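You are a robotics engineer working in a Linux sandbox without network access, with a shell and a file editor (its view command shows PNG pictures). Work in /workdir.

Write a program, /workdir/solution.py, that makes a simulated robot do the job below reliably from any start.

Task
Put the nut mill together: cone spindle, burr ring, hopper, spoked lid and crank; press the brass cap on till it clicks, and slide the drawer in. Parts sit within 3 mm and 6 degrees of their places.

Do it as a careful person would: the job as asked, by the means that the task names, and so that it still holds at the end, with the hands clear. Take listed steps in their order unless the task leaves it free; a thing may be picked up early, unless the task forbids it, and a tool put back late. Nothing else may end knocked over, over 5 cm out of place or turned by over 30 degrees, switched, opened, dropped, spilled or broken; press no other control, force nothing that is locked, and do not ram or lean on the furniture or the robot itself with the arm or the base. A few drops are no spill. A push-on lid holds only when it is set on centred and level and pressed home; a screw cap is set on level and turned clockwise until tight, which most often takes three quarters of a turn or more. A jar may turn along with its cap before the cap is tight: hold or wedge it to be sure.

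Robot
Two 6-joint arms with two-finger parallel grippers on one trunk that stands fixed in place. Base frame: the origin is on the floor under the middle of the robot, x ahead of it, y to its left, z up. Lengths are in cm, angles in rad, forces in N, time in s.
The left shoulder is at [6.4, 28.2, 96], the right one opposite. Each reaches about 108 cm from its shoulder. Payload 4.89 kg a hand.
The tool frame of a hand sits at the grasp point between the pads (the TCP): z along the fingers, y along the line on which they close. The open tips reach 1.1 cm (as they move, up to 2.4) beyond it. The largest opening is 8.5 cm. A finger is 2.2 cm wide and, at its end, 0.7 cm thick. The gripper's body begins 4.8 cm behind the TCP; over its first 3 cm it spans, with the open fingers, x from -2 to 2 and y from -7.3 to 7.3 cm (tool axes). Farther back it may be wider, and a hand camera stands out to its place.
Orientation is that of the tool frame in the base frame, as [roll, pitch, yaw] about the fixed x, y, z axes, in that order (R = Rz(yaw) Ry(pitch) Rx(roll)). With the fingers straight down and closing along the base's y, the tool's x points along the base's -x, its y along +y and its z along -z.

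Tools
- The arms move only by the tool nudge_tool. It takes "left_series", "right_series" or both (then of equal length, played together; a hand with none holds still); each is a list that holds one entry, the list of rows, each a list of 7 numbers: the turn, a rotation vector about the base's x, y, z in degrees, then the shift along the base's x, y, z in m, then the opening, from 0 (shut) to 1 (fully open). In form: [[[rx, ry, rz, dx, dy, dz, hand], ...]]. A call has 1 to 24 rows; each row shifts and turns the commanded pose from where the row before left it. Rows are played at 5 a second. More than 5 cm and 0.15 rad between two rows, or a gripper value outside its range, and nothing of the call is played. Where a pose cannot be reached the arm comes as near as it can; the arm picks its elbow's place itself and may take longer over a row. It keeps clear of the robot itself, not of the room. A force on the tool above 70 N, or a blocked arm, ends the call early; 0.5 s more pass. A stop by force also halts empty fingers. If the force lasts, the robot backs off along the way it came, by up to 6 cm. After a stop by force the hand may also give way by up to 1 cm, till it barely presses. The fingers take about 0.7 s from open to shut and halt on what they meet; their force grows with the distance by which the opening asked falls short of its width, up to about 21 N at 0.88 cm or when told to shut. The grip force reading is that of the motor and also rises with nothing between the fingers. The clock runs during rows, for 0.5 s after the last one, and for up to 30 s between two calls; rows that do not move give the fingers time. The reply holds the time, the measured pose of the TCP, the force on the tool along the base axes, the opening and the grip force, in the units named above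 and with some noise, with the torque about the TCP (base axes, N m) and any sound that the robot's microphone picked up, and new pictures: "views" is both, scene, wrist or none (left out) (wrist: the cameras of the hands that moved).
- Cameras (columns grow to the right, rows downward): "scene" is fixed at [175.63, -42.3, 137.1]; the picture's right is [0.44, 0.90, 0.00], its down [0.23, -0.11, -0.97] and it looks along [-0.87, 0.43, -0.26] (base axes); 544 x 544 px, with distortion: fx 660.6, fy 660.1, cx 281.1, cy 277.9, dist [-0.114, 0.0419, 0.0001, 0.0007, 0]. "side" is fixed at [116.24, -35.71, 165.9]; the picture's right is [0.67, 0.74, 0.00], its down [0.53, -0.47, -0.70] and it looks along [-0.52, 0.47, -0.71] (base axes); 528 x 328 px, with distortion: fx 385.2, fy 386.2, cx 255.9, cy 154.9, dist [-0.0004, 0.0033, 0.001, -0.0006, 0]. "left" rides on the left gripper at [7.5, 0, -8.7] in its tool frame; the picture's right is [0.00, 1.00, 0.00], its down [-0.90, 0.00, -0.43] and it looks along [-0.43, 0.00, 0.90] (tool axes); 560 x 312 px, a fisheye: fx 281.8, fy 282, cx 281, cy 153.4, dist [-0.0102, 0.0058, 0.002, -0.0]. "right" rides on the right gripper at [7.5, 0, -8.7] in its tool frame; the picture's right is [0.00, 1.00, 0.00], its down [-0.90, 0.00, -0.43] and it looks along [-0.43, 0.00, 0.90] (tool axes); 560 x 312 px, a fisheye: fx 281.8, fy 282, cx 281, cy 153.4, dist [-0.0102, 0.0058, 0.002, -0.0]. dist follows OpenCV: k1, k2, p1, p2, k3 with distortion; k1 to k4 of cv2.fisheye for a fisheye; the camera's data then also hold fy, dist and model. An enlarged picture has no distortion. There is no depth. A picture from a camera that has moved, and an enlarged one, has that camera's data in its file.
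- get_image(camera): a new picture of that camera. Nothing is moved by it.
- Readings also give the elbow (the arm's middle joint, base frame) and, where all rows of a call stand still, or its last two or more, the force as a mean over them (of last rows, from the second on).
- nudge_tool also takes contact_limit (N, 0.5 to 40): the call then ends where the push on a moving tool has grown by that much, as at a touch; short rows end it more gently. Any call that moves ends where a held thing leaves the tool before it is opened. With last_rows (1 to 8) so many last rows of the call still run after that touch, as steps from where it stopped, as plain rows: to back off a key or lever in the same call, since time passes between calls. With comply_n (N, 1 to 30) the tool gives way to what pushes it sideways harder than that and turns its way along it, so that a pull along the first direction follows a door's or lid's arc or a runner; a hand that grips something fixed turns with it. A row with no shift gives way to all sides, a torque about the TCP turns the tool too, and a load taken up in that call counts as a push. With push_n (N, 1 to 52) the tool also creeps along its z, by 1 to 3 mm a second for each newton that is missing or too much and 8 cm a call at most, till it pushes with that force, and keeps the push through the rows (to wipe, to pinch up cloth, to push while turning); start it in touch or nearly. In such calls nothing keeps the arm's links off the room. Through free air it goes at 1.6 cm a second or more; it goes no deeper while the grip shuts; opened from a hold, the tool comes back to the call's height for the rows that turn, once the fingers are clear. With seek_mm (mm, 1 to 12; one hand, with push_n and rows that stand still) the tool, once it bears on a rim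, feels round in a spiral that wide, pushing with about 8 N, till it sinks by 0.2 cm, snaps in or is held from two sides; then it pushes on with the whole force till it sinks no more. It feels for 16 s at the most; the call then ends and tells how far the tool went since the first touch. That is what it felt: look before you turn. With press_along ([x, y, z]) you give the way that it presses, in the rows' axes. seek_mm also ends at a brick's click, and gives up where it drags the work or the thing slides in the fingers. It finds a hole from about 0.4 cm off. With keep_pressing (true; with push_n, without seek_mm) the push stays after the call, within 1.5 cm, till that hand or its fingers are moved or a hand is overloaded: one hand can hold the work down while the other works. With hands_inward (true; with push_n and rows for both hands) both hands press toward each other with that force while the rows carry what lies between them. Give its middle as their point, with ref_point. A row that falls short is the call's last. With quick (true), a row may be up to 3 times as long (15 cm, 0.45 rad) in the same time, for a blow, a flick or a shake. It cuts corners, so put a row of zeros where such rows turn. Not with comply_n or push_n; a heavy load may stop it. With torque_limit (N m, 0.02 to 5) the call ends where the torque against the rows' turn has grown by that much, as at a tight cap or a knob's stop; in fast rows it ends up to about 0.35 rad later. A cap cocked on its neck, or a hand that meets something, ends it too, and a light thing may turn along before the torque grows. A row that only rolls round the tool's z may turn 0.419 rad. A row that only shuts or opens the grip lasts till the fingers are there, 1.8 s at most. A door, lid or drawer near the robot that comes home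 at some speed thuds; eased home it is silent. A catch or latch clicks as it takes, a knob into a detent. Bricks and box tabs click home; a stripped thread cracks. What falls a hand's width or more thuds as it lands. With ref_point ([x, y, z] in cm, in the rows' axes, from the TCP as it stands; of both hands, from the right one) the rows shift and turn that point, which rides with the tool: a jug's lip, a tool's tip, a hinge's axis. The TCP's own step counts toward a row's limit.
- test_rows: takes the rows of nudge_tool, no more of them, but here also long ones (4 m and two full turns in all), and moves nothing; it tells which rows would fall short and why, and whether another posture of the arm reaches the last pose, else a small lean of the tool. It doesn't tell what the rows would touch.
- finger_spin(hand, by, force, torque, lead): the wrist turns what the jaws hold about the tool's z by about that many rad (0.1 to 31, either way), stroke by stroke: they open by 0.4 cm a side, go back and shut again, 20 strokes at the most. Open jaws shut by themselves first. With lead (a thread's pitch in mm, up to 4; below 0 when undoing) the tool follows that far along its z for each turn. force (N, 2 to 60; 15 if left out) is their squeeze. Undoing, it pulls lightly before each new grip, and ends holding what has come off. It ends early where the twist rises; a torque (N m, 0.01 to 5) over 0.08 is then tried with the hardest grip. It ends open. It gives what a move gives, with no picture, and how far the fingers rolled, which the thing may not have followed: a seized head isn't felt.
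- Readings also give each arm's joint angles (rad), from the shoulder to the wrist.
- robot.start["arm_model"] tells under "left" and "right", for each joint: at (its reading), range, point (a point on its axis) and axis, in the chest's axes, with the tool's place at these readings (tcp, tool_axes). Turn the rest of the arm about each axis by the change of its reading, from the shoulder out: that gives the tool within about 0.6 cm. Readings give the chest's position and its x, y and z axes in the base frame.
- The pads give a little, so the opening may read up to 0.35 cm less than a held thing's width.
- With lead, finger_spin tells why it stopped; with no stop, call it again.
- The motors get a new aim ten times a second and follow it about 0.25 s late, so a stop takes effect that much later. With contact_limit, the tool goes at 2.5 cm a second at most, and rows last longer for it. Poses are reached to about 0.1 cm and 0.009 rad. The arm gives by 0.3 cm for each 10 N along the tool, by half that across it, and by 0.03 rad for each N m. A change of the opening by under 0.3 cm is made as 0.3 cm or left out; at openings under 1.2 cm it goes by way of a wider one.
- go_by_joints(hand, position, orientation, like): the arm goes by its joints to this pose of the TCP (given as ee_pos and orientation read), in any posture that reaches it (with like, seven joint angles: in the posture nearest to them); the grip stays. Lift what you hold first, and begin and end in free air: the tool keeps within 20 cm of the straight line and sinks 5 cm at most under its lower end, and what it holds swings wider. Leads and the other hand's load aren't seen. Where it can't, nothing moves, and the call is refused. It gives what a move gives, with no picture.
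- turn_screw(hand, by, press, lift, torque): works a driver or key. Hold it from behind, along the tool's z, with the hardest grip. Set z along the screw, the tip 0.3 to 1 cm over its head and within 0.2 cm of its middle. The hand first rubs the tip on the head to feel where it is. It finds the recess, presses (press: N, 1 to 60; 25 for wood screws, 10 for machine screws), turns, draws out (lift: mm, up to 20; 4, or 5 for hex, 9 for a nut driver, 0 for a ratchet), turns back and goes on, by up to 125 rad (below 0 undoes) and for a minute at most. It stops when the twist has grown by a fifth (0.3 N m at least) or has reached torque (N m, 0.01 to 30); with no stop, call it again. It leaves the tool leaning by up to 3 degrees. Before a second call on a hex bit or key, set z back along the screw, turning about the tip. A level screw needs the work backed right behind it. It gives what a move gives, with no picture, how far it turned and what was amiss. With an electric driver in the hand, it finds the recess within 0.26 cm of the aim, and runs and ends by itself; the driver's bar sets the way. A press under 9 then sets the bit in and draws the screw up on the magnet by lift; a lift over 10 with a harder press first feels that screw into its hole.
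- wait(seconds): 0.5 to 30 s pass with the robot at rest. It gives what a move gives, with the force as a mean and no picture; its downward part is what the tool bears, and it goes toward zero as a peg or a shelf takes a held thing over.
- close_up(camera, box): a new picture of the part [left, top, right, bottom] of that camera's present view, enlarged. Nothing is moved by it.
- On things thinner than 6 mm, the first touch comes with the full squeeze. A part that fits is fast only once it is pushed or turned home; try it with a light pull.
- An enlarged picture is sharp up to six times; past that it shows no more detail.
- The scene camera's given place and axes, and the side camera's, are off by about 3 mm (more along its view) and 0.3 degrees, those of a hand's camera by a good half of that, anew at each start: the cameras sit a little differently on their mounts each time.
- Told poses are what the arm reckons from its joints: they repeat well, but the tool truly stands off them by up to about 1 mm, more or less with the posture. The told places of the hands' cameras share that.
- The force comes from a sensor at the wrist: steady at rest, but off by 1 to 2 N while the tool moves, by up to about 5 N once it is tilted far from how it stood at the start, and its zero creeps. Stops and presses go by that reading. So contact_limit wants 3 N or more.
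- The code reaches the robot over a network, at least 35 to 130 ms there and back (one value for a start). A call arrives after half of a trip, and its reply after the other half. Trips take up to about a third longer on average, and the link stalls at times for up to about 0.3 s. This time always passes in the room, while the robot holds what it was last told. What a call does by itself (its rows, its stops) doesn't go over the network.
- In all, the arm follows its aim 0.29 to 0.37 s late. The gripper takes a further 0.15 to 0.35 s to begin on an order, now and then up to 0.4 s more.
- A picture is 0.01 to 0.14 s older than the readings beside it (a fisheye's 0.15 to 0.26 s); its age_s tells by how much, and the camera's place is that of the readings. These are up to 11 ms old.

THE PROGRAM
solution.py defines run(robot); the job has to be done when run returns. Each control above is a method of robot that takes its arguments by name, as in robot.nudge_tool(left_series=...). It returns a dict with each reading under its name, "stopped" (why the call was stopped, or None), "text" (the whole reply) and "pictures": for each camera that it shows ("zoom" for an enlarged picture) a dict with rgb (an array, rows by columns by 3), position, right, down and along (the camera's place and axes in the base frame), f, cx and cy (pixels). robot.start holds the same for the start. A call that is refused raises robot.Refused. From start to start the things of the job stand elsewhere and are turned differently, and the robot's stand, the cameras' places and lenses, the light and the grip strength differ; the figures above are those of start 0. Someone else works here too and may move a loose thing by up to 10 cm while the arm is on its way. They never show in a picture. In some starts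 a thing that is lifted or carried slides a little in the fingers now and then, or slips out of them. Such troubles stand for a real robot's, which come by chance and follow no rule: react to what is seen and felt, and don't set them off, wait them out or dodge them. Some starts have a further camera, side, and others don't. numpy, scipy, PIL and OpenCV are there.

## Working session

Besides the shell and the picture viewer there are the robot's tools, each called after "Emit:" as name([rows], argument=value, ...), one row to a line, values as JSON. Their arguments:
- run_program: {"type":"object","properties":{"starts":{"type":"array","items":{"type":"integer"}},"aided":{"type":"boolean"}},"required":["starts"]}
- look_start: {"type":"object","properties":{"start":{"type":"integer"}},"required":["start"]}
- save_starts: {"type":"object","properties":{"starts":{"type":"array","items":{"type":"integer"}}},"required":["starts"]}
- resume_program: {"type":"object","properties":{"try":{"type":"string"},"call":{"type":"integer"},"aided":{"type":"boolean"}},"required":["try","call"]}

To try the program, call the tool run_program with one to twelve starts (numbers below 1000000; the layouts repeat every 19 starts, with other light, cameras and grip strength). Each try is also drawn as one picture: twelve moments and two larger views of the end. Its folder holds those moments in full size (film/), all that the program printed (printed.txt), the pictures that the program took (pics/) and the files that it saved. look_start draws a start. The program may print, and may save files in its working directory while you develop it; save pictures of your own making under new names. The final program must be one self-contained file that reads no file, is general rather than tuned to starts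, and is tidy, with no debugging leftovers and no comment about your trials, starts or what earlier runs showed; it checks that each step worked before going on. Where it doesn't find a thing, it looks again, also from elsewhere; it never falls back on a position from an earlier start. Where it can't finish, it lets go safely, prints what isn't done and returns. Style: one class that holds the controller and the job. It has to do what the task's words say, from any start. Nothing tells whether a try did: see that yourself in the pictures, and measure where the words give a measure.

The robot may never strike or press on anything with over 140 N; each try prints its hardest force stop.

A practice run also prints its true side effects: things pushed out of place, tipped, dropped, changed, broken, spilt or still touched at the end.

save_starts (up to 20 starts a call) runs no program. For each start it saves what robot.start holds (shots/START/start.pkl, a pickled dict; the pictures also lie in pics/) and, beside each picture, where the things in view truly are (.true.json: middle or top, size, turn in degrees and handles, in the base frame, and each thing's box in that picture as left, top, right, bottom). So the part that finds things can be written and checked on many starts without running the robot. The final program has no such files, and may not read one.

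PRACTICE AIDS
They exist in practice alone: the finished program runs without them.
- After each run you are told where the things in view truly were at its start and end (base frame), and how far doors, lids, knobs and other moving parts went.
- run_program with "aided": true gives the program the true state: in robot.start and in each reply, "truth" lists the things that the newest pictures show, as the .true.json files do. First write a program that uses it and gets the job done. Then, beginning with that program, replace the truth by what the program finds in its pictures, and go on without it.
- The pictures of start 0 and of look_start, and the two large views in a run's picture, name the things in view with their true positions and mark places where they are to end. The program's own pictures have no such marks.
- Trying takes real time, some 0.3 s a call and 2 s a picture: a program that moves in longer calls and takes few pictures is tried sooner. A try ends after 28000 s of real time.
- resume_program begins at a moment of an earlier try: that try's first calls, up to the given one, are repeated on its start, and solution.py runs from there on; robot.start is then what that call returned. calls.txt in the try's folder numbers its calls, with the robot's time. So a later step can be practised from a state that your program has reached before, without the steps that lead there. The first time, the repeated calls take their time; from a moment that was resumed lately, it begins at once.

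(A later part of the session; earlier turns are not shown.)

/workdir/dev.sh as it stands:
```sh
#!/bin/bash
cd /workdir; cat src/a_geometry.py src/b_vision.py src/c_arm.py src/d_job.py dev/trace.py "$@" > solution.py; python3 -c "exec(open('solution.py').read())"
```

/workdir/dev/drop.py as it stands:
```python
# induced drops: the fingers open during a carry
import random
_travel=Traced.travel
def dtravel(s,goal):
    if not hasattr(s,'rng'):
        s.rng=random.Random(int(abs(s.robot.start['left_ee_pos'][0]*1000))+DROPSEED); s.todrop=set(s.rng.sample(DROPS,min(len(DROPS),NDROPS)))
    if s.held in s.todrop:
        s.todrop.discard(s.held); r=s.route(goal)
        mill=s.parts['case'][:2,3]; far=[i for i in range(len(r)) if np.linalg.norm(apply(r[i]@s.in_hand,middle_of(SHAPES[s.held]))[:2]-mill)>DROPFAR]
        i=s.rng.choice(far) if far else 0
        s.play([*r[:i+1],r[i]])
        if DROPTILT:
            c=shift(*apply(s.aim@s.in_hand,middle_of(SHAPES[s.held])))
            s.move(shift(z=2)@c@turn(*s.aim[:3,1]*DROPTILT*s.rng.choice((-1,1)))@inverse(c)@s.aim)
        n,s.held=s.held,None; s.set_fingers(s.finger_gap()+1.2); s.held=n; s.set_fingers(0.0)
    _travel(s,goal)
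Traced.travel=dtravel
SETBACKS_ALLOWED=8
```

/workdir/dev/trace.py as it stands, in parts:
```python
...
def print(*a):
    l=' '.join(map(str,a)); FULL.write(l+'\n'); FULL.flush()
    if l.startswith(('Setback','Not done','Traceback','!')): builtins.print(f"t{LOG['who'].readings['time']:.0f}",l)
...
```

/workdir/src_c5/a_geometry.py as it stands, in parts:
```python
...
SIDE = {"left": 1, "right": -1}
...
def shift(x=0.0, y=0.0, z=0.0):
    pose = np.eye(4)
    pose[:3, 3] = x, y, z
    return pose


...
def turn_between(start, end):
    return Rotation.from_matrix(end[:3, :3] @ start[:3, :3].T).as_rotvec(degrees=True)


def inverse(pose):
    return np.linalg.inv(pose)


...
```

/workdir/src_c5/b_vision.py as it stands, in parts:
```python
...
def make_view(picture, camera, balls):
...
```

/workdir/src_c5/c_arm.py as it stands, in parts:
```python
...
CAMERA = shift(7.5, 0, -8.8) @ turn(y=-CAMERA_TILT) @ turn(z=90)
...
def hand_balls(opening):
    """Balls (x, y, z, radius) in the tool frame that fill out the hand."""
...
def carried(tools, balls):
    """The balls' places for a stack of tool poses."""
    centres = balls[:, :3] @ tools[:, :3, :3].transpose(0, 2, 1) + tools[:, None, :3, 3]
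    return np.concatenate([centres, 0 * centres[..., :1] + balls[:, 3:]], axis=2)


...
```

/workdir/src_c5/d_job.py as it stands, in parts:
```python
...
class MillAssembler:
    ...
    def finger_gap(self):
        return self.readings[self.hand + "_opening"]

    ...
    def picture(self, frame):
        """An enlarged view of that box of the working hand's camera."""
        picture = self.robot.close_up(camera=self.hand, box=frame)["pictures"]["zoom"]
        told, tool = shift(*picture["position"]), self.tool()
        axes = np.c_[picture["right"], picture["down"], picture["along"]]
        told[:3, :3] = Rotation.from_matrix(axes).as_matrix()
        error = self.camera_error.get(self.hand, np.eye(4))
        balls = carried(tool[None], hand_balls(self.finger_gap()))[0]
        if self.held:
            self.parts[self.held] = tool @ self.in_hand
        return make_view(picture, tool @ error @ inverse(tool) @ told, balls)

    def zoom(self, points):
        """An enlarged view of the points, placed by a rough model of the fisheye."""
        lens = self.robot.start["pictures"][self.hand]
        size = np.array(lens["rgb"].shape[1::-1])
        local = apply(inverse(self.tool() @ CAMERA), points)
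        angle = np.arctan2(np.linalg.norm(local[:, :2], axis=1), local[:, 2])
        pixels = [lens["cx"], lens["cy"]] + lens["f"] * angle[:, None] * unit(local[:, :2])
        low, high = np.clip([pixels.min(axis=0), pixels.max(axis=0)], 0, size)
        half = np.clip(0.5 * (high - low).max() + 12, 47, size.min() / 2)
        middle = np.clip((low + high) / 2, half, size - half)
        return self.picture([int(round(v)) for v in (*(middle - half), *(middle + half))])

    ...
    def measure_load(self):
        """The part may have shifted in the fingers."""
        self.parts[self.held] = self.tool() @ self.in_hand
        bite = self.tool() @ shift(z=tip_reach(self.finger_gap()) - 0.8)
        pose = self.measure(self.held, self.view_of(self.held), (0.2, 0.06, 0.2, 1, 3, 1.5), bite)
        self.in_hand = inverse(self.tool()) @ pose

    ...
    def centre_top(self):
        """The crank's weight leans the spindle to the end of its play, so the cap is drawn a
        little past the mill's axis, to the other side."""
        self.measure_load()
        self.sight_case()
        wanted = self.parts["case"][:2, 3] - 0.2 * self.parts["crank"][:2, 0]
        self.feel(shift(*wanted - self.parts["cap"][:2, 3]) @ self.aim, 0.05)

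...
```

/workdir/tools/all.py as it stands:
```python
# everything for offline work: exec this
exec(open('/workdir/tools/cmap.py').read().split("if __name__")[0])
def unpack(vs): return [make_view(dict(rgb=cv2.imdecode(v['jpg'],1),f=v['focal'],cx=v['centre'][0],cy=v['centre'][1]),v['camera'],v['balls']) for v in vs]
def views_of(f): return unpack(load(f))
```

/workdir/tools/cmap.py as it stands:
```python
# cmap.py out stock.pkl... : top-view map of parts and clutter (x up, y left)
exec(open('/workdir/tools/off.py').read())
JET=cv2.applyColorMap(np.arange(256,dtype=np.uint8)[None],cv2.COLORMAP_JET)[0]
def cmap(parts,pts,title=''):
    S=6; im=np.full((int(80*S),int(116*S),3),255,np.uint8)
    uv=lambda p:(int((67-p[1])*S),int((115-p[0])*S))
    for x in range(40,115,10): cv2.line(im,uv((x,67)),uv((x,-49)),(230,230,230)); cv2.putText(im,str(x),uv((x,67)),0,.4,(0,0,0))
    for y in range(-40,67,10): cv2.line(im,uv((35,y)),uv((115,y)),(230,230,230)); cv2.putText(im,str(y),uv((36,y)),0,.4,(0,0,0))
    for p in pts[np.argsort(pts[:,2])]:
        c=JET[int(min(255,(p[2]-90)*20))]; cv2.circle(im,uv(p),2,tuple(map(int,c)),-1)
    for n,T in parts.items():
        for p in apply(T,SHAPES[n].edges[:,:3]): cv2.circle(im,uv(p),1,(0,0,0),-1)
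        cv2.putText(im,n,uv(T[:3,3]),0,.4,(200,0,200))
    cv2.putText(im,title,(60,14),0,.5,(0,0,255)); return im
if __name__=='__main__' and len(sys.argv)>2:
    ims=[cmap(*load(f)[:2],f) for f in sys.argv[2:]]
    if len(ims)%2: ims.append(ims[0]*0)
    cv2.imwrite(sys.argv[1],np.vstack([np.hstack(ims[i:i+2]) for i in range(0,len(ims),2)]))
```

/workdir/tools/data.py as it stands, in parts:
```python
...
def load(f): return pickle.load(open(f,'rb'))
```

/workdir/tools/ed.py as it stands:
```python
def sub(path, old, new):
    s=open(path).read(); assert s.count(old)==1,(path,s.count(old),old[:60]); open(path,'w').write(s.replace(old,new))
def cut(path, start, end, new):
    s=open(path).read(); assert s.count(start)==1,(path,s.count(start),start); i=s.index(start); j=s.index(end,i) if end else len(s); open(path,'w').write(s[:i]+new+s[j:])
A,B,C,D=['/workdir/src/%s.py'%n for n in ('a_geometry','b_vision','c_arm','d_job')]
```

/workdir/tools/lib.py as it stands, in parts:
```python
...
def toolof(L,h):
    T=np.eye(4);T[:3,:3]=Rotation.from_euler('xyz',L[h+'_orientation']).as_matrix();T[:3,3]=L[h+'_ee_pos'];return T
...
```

```bash
cd /workdir; cat > /tmp/t7.py <<'E'
exec(open('/workdir/tools/all.py').read())
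for i in range(0,19,2):
    S=load(f'/workdir/shots/{i}/start.pkl'); o=''
    for h in SIDE:
        T=toolof(S,h); p=S['pictures'][h]; C=shift(*p['position']); C[:3,:3]=Rotation.from_matrix(np.c_[p['right'],p['down'],p['along']]).as_matrix()
        rel=inverse(T)@C; o+=f"{rel[:3,3]} {turn_between(CAMERA,rel)}   "
    print(i,o)
E
python3 /tmp/t7.py
```

```text
0 [ 7.53  0.01 -8.79] [0.03 0.01 0.03]   [ 7.39  0.01 -8.71] [ 0.08 -0.04  0.09]   
2 [ 7.52  0.05 -8.76] [ 0.02  0.02 -0.12]   [ 7.49 -0.12 -8.74] [ 0.08  0.05 -0.12]   
4 [ 7.46  0.06 -8.79] [-0.02 -0.01 -0.09]   [ 7.53 -0.14 -8.69] [-0.02 -0.04 -0.12]   
6 [ 7.5   0.05 -8.8 ] [ 0.06  0.06 -0.01]   [ 7.43 -0.13 -8.69] [0.1  0.03 0.03]   
8 [ 7.64 -0.02 -8.73] [ 0.06 -0.06 -0.  ]   [ 7.51  0.12 -8.73] [-0.03 -0.07 -0.06]   
10 [ 7.49  0.03 -8.76] [0.   0.07 0.13]   [ 7.36 -0.16 -8.69] [0.04 0.04 0.04]   
12 [ 7.59  0.01 -8.81] [ 0.04 -0.07 -0.04]   [ 7.37  0.13 -8.72] [ 0.05 -0.03  0.03]   
14 [ 7.51 -0.02 -8.8 ] [-0.   -0.09  0.04]   [ 7.48  0.17 -8.67] [ 0.06 -0.15  0.05]   
16 [ 7.49 -0.05 -8.81] [ 0.1   0.04 -0.07]   [ 7.61  0.08 -8.7 ] [ 0.11  0.01 -0.03]   
18 [ 7.55 -0.01 -8.8 ] [ 0.05 -0.05 -0.06]   [ 7.37  0.09 -8.73] [ 0.1  -0.04 -0.06]   
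```

```bash
cd /workdir; python3 - <<'E'
exec(open('tools/ed.py').read())
cut(D,'''        picture = self.robot.close_up(camera=self.hand, box=frame)''','''    def zoom(self, points):''','''        self.readings.update(self.robot.close_up(camera=self.hand, box=frame))
        picture, tool = self.readings["pictures"]["zoom"], self.tool()
        camera = tool @ self.camera_error.get(self.hand, np.eye(4)) @ CAMERA
        axes = np.c_[picture["right"], picture["down"], picture["along"]]
        camera[:3, :3] = Rotation.from_matrix(axes).as_matrix()
        if self.held:
            self.parts[self.held] = tool @ self.in_hand
        return make_view(picture, camera, carried(tool[None], hand_balls(self.finger_gap()))[0])

''')
sub(D,'(0.2, 0.06, 0.2, 1, 3, 1.5), bite)','(0.2, 0.12, 0.2, 1, 3, 1.5), bite)')
sub(D,'- 0.2 * self.parts["crank"][:2, 0]','- 0.28 * self.parts["crank"][:2, 0]')
E
./dev.sh; rm -f log.txt
```

```text
(no output)
```

Emit:
run_program(starts=[32,33,34,36,37,22])

```text
start 32: the program ran to its end; ended at 620 s after 271 calls; force stops 0; side effects: none; picture: runs/023_start32/film.png
truly, at the start (base frame, cm): nut mill case middle [63.9, 4.7, 94.2], turned -93.0 degrees; cone spindle middle [72.0, 17.2, 97.1], turned -95.0 degrees; burr ring middle [49.4, -7.3, 91.2], turned 117.0 degrees; hopper middle [61.3, -11.8, 92.7], turned -99.0 degrees; spoked lid middle [64.8, -26.0, 91.3], turned -157.0 degrees; crank middle [56.4, 26.7, 92.0], turned -106.0 degrees; mill drawer middle [50.2, 10.2, 92.2], turned 172.0 degrees; brass cap middle [54.6, 35.9, 90.9], turned -73.0 degrees; spindle block middle [72.0, 17.2, 90.9], turned -95.0 degrees; teaspoon middle [78.5, -22.0, 90.7], turned -82.0 degrees; dried date middle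 [80.2, -5.6, 91.5], turned -95.0 degrees; drinking glass middle [84.5, 6.0, 95.5], turned -90.0 degrees
truly, at the end (base frame, cm): nut mill case middle [63.9, 4.7, 94.2], turned -93.0 degrees; cone spindle middle [63.8, 4.7, 101.7], turned -93.0 degrees; burr ring middle [63.9, 4.7, 98.5], turned 87.0 degrees; hopper middle [63.9, 4.6, 101.2], turned -99.0 degrees; spoked lid middle [63.8, 4.7, 104.6], turned -145.0 degrees; crank middle [63.6, 0.5, 107.8], turned -93.0 degrees; mill drawer middle [61.3, 4.8, 93.2], turned -93.0 degrees; brass cap middle [63.8, 4.6, 108.3], turned -76.0 degrees
truly, parts that move: hanging ring turns from -80 (shut) to 80 (open) degrees: -0 at the start, -0 to -0 on the way, -0 at the end; kitchen scale tare button slides from 0 (shut) to 2 (open) mm: -0 at the start, -0 to -0 on the way, -0 at the end

start 33: the program ran to its end; ended at 616 s after 270 calls; force stops 0; side effects: none; picture: runs/023_start33/film.png
truly, at the start (base frame, cm): nut mill case middle [71.3, -6.5, 94.2], turned -105.0 degrees; cone spindle middle [84.3, 10.4, 97.1], turned -108.0 degrees; burr ring middle [58.0, -9.8, 91.2], turned -65.0 degrees; hopper middle [77.9, -28.7, 92.7], turned 19.0 degrees; spoked lid middle [62.9, -29.0, 91.3], turned 93.0 degrees; crank middle [87.4, 20.3, 92.0], turned 166.0 degrees; mill drawer middle [66.8, 17.9, 92.2], turned -70.0 degrees; brass cap middle [74.8, 29.5, 90.9], turned 113.0 degrees
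truly, at the end (base frame, cm): nut mill case middle [71.3, -6.5, 94.2], turned -105.0 degrees; cone spindle middle [71.3, -6.5, 101.7], turned -104.0 degrees; burr ring middle [71.3, -6.5, 98.5], turned -105.0 degrees; hopper middle [71.3, -6.5, 101.2], turned 35.0 degrees; spoked lid middle [71.3, -6.5, 104.6], turned 92.0 degrees; crank middle [70.2, -10.6, 107.8], turned -104.0 degrees; mill drawer middle [68.8, -5.9, 93.2], turned -105.0 degrees; brass cap middle [71.3, -6.6, 108.3], turned 113.0 degrees
truly, parts that move: hanging ring turns from -80 (shut) to 80 (open) degrees: -0 at the start, -0 to -0 on the way, -0 at the end; kitchen scale tare button slides from 0 (shut) to 2 (open) mm: -0 at the start, -0 to -0 on the way, -0 at the end

start 34: the program ran to its end; ended at 656 s after 291 calls; force stops 0; side effects: none; picture: runs/023_start34/film.png
truly, at the start (base frame, cm): nut mill case middle [64.7, -2.8, 94.2], turned 164.0 degrees; cone spindle middle [75.9, 15.2, 97.1], turned -97.0 degrees; burr ring middle [52.5, -30.4, 91.2], turned 103.0 degrees; hopper middle [73.3, -17.8, 92.7], turned -91.0 degrees; spoked lid middle [63.7, -31.2, 91.3], turned -18.0 degrees; crank middle [60.4, 10.2, 92.0], turned -16.0 degrees; mill drawer middle [63.0, 29.9, 92.2], turned 63.0 degrees; brass cap middle [60.5, 18.2, 90.9], turned 169.0 degrees; teaspoon middle [83.5, -27.0, 90.7], turned -82.0 degrees
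truly, at the end (base frame, cm): nut mill case middle [64.8, -2.7, 94.2], turned -177.0 degrees; cone spindle middle [64.8, -2.7, 101.7], turned -87.0 degrees; burr ring middle [64.8, -2.7, 98.5], turned -177.0 degrees; hopper middle [64.8, -2.6, 101.2], turned -88.0 degrees; spoked lid middle [64.8, -2.7, 104.6], turned -9.0 degrees; crank middle [69.0, -2.4, 107.8], turned 3.0 degrees; mill drawer middle [64.6, -0.2, 93.2], turned -177.0 degrees; brass cap middle [64.9, -2.7, 108.3], turned 172.0 degrees
truly, parts that move: hanging ring turns from -80 (shut) to 80 (open) degrees: -0 at the start, -0 to -0 on the way, -0 at the end; kitchen scale tare button slides from 0 (shut) to 2 (open) mm: -0 at the start, -0 to -0 on the way, -0 at the end

start 36: the program ran to its end; ended at 608 s after 284 calls; force stops 0; side effects: none; picture: runs/023_start36/film.png
truly, at the start (base frame, cm): nut mill case middle [77.9, 17.6, 94.2], turned 170.0 degrees; cone spindle middle [83.4, 31.5, 97.1], turned -86.0 degrees; burr ring middle [80.0, -10.5, 91.2], turned 169.0 degrees; hopper middle [74.5, 2.0, 92.7], turned -91.0 degrees; spoked lid middle [60.6, -6.6, 91.3], turned -46.0 degrees; crank middle [77.1, 44.5, 92.0], turned 152.0 degrees; mill drawer middle [62.2, 27.0, 92.2], turned 176.0 degrees; brass cap middle [64.9, 45.1, 90.9], turned -56.0 degrees; spindle block middle [83.4, 31.5, 90.9], turned -86.0 degrees
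truly, at the end (base frame, cm): nut mill case middle [75.4, 17.7, 94.2], turned -170.0 degrees; cone spindle middle [75.4, 17.7, 101.7], turned -81.0 degrees; burr ring middle [75.4, 17.7, 98.5], turned -170.0 degrees; hopper middle [75.3, 17.7, 101.2], turned -82.0 degrees; spoked lid middle [75.4, 17.7, 104.6], turned -43.0 degrees; crank middle [71.2, 17.0, 107.8], turned -171.0 degrees; mill drawer middle [75.1, 20.3, 93.2], turned -170.0 degrees; brass cap middle [75.3, 17.7, 108.3], turned -62.0 degrees
truly, parts that move: kitchen scale tare button slides from 0 (shut) to 2 (open) mm: -0 at the start, -0 to -0 on the way, -0 at the end

start 37: the program ran to its end; ended at 780 s after 338 calls; force stops 0; side effects: none; picture: runs/023_start37/film.png
truly, at the start (base frame, cm): nut mill case middle [68.3, -3.3, 94.2], turned -68.0 degrees; cone spindle middle [68.0, 17.3, 97.1], turned -73.0 degrees; burr ring middle [53.7, -6.3, 91.2], turned -29.0 degrees; hopper middle [72.2, -26.2, 92.7], turned -148.0 degrees; spoked lid middle [57.1, -27.4, 91.3], turned 28.0 degrees; crank middle [63.2, 26.8, 92.0], turned -7.0 degrees; mill drawer middle [55.3, 14.9, 92.2], turned -17.0 degrees; brass cap middle [78.7, 10.8, 90.9], turned -95.0 degrees
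truly, at the end (base frame, cm): nut mill case middle [68.3, -3.3, 94.2], turned -68.0 degrees; cone spindle middle [68.3, -3.3, 101.7], turned -71.0 degrees; burr ring middle [68.3, -3.3, 98.5], turned -68.0 degrees; hopper middle [68.4, -3.3, 101.2], turned -140.0 degrees; spoked lid middle [68.3, -3.3, 104.6], turned 19.0 degrees; crank middle [72.3, -1.9, 107.8], turned 19.0 degrees; mill drawer middle [65.9, -4.2, 93.2], turned -68.0 degrees; brass cap middle [68.3, -3.3, 108.3], turned -110.0 degrees
truly, parts that move: hanging ring turns from -80 (shut) to 80 (open) degrees: -0 at the start, -0 to -0 on the way, -0 at the end; kitchen scale tare button slides from 0 (shut) to 2 (open) mm: -0 at the start, -0 to -0 on the way, -0 at the end
t529 !SLIP drawer at [53.86  0.63 93.03] yaw -132.3 lean 0.3 case [68.29 -3.48] heard 
t529 Setback: the drawer slipped out of the fingers.

start 22: the program ran to its end; ended at 637 s after 285 calls; force stops 0; side effects: none; picture: runs/023_start22/film.png
truly, at the start (base frame, cm): nut mill case middle [78.4, 19.8, 94.2], turned 173.0 degrees; cone spindle middle [78.6, 33.4, 97.1], turned -107.0 degrees; burr ring middle [67.1, 35.1, 91.2], turned 63.0 degrees; hopper middle [80.0, 3.7, 92.7], turned -61.0 degrees; spoked lid middle [78.0, -12.5, 91.3], turned 2.0 degrees; crank middle [98.3, 33.2, 92.0], turned -68.0 degrees; mill drawer middle [71.0, 46.8, 92.2], turned 86.0 degrees; brass cap middle [62.8, 9.5, 90.9], turned -71.0 degrees
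truly, at the end (base frame, cm): nut mill case middle [76.0, 19.7, 94.2], turned -138.0 degrees; cone spindle middle [76.0, 19.7, 101.7], turned -138.0 degrees; burr ring middle [76.0, 19.7, 98.5], turned 42.0 degrees; hopper middle [76.0, 19.6, 101.2], turned -65.0 degrees; spoked lid middle [76.0, 19.7, 104.6], turned 5.0 degrees; crank middle [78.8, 16.5, 107.8], turned -48.0 degrees; mill drawer middle [74.3, 21.6, 93.2], turned -138.0 degrees; brass cap middle [76.0, 19.6, 108.3], turned -75.0 degrees
truly, parts that move: kitchen scale tare button slides from 0 (shut) to 2 (open) mm: -0 at the start, -0 to -0 on the way, -0 at the end
```

```bash
cd /workdir; cp src/* src_c5/; cat > /tmp/cfg.py <<'E'
DROPS=['spindle','crank']; NDROPS=2; DROPSEED=0; DROPFAR=10; DROPTILT=0
E
./dev.sh /tmp/cfg.py dev/drop.py; rm -f log.txt
```

```text
(no output)
```

Emit:
run_program(starts=[32,33,36,16])

```text
start 32: the program ran to its end; ended at 1255 s after 477 calls; force stops 0; side effects: none; picture: runs/024_start32/film.png
truly, at the start (base frame, cm): nut mill case middle [63.9, 4.7, 94.2], turned -93.0 degrees; cone spindle middle [72.0, 17.2, 97.1], turned -95.0 degrees; burr ring middle [49.4, -7.3, 91.2], turned 117.0 degrees; hopper middle [61.3, -11.8, 92.7], turned -99.0 degrees; spoked lid middle [64.8, -26.0, 91.3], turned -157.0 degrees; crank middle [56.4, 26.7, 92.0], turned -106.0 degrees; mill drawer middle [50.2, 10.2, 92.2], turned 172.0 degrees; brass cap middle [54.6, 35.9, 90.9], turned -73.0 degrees; spindle block middle [72.0, 17.2, 90.9], turned -95.0 degrees; teaspoon middle [78.5, -22.0, 90.7], turned -82.0 degrees; dried date middle [80.2, -5.6, 91.5], turned -95.0 degrees; drinking glass middle [84.5, 6.0, 95.5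], turned -90.0 degrees
truly, at the end (base frame, cm): nut mill case middle [64.0, 3.4, 94.2], turned -105.0 degrees; cone spindle middle [64.0, 3.3, 101.7], turned 64.0 degrees; burr ring middle [64.0, 3.3, 98.5], turned 75.0 degrees; hopper middle [64.0, 3.4, 101.2], turned -101.0 degrees; spoked lid middle [64.0, 3.3, 104.6], turned -146.0 degrees; crank middle [62.2, -0.5, 107.8], turned -116.0 degrees; mill drawer middle [61.5, 4.0, 93.2], turned -105.0 degrees; brass cap middle [64.0, 3.2, 108.3], turned -83.0 degrees
truly, parts that move: hanging ring turns from -80 (shut) to 80 (open) degrees: -0 at the start, -0 to -0 on the way, -0 at the end; kitchen scale tare button slides from 0 (shut) to 2 (open) mm: -0 at the start, -0 to -0 on the way, -0 at the end
t181 Setback: the hand met something.
t888 !SLIP crank at [57.79 25.38 99.09] yaw -107.0 lean 0.6 case [64.16  3.42] heard 
t888 Setback: the crank slipped out of the fingers.

start 33: the program ran to its end; ended at 1897 s after 600 calls; force stops 0; side effects: none; picture: runs/024_start33/film.png
truly, at the start (base frame, cm): nut mill case middle [71.3, -6.5, 94.2], turned -105.0 degrees; cone spindle middle [84.3, 10.4, 97.1], turned -108.0 degrees; burr ring middle [58.0, -9.8, 91.2], turned -65.0 degrees; hopper middle [77.9, -28.7, 92.7], turned 19.0 degrees; spoked lid middle [62.9, -29.0, 91.3], turned 93.0 degrees; crank middle [87.4, 20.3, 92.0], turned 166.0 degrees; mill drawer middle [66.8, 17.9, 92.2], turned -70.0 degrees; brass cap middle [74.8, 29.5, 90.9], turned 113.0 degrees
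truly, at the end (base frame, cm): nut mill case middle [71.3, -6.5, 94.2], turned -105.0 degrees; cone spindle middle [73.9, 6.5, 96.6], turned -104.0 degrees; burr ring middle [58.0, -9.8, 91.2], turned -65.0 degrees; hopper middle [77.9, -28.7, 92.7], turned 19.0 degrees; spoked lid middle [62.9, -29.0, 91.3], turned 93.0 degrees; crank middle [87.4, 20.3, 92.0], turned 166.0 degrees; mill drawer middle [66.8, 17.9, 92.2], turned -70.0 degrees; brass cap middle [74.8, 29.5, 90.9], turned 113.0 degrees
truly, parts that move: hanging ring turns from -80 (shut) to 80 (open) degrees: -0 at the start, -0 to -0 on the way, -0 at the end; kitchen scale tare button slides from 0 (shut) to 2 (open) mm: -0 at the start, -0 to -0 on the way, -0 at the end
t169 !SLIP spindle at [73.99  6.39 96.56] yaw 71.5 lean 0.5 case [71.29 -6.34] heard 
t169 Setback: the spindle slipped out of the fingers.
t408 Setback: the spindle is not to be seen.
t665 Setback: the spindle is not to be seen.
t900 Setback: the spindle is not to be seen.
t1136 Setback: the spindle is not to be seen.
t1370 Setback: the spindle is not to be seen.
t1606 Setback: the spindle is not to be seen.
t1859 Setback: the spindle is not to be seen.
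t1897 Not done: mounting the spindle, mounting the ring, mounting the hopper, mounting the lid, mounting the crank, mounting the cap, mounting the drawer, shutting the drawer

start 36: the program ran to its end; ended at 1876 s after 599 calls; force stops 0; side effects: none; picture: runs/024_start36/film.png
truly, at the start (base frame, cm): nut mill case middle [77.9, 17.6, 94.2], turned 170.0 degrees; cone spindle middle [83.4, 31.5, 97.1], turned -86.0 degrees; burr ring middle [80.0, -10.5, 91.2], turned 169.0 degrees; hopper middle [74.5, 2.0, 92.7], turned -91.0 degrees; spoked lid middle [60.6, -6.6, 91.3], turned -46.0 degrees; crank middle [77.1, 44.5, 92.0], turned 152.0 degrees; mill drawer middle [62.2, 27.0, 92.2], turned 176.0 degrees; brass cap middle [64.9, 45.1, 90.9], turned -56.0 degrees; spindle block middle [83.4, 31.5, 90.9], turned -86.0 degrees
truly, at the end (base frame, cm): nut mill case middle [75.4, 17.7, 94.2], turned -170.0 degrees; cone spindle middle [70.7, 25.8, 91.1], turned -58.0 degrees; burr ring middle [80.0, -10.5, 91.2], turned 169.0 degrees; hopper middle [74.5, 2.0, 92.7], turned -91.0 degrees; spoked lid middle [60.6, -6.6, 91.3], turned -46.0 degrees; crank middle [77.1, 44.5, 92.0], turned 152.0 degrees; mill drawer middle [61.9, 27.0, 92.2], turned 173.0 degrees; brass cap middle [64.9, 45.1, 90.9], turned -56.0 degrees
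truly, parts that move: kitchen scale tare button slides from 0 (shut) to 2 (open) mm: -0 at the start, -0 to -0 on the way, -0 at the end
t214 !SLIP spindle at [77.57 29.56 95.28] yaw 7.1 lean 0.1 case [75.31 17.79] heard 
t214 Setback: the spindle slipped out of the fingers.
t472 Setback: the spindle is not to be seen.
t751 Setback: the spindle is not to be seen.
t1065 Setback: no hand can take the spindle to its place.
t1377 Setback: no hand can take the spindle to its place.
t1535 Setback: no hand can take the spindle to its place.
t1695 Setback: no hand can take the spindle to its place.
t1854 Setback: no hand can take the spindle to its place.
t1876 Not done: mounting the spindle, mounting the ring, mounting the hopper, mounting the lid, mounting the crank, mounting the cap, mounting the drawer, shutting the drawer

start 16: the program ran to its end; ended at 1992 s after 632 calls; force stops 0; side effects: none; picture: runs/024_start16/film.png
truly, at the start (base frame, cm): nut mill case middle [87.7, 17.7, 94.2], turned -86.0 degrees; cone spindle middle [93.7, 33.4, 97.1], turned -111.0 degrees; burr ring middle [72.0, 10.5, 91.2], turned 97.0 degrees; hopper middle [89.1, 2.0, 92.7], turned -93.0 degrees; spoked lid middle [75.4, -9.6, 91.3], turned -157.0 degrees; crank middle [73.5, 52.0, 92.0], turned -124.0 degrees; mill drawer middle [78.4, 37.4, 92.2], turned -72.0 degrees; brass cap middle [72.6, 20.7, 90.9], turned 49.0 degrees
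truly, at the end (base frame, cm): nut mill case middle [87.7, 17.7, 94.2], turned -86.0 degrees; cone spindle middle [86.9, 29.4, 96.6], turned -84.0 degrees; burr ring middle [72.0, 10.5, 91.2], turned 97.0 degrees; hopper middle [89.1, 2.0, 92.7], turned -93.0 degrees; spoked lid middle [75.4, -9.6, 91.3], turned -157.0 degrees; crank middle [73.5, 52.0, 92.0], turned -124.0 degrees; mill drawer middle [78.4, 37.4, 92.2], turned -72.0 degrees; brass cap middle [72.6, 20.7, 90.9], turned 49.0 degrees
truly, parts that move: kitchen scale tare button slides from 0 (shut) to 2 (open) mm: -0 at the start, -0 to -0 on the way, -0 at the end
t162 !SLIP spindle at [87.01 29.34 96.66] yaw 81.9 lean 0.2 case [87.65 17.77] heard 
t162 Setback: the spindle slipped out of the fingers.
t424 Setback: the spindle is not to be seen.
t702 Setback: the spindle is not to be seen.
t976 Setback: the spindle is not to be seen.
t1241 Setback: the spindle is not to be seen.
t1490 Setback: the spindle is not to be seen.
t1718 Setback: the spindle is not to be seen.
t1976 Setback: the spindle is not to be seen.
t1992 Not done: mounting the spindle, mounting the ring, mounting the hopper, mounting the lid, mounting the crank, mounting the cap, mounting the drawer, shutting the drawer
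```

```bash
cd /workdir; wc -l src/*.py; ls runs | tail -20
```

```text
  330 src/a_geometry.py
  295 src/b_vision.py
  126 src/c_arm.py
  963 src/d_job.py
 1714 total
021_start16
021_start5
021_start6
021_start8
022_start16
022_start23
022_start28
022_start29
022_start30
022_start31
023_start22
023_start32
023_start33
023_start34
023_start36
023_start37
024_start16
024_start32
024_start33
024_start36
```

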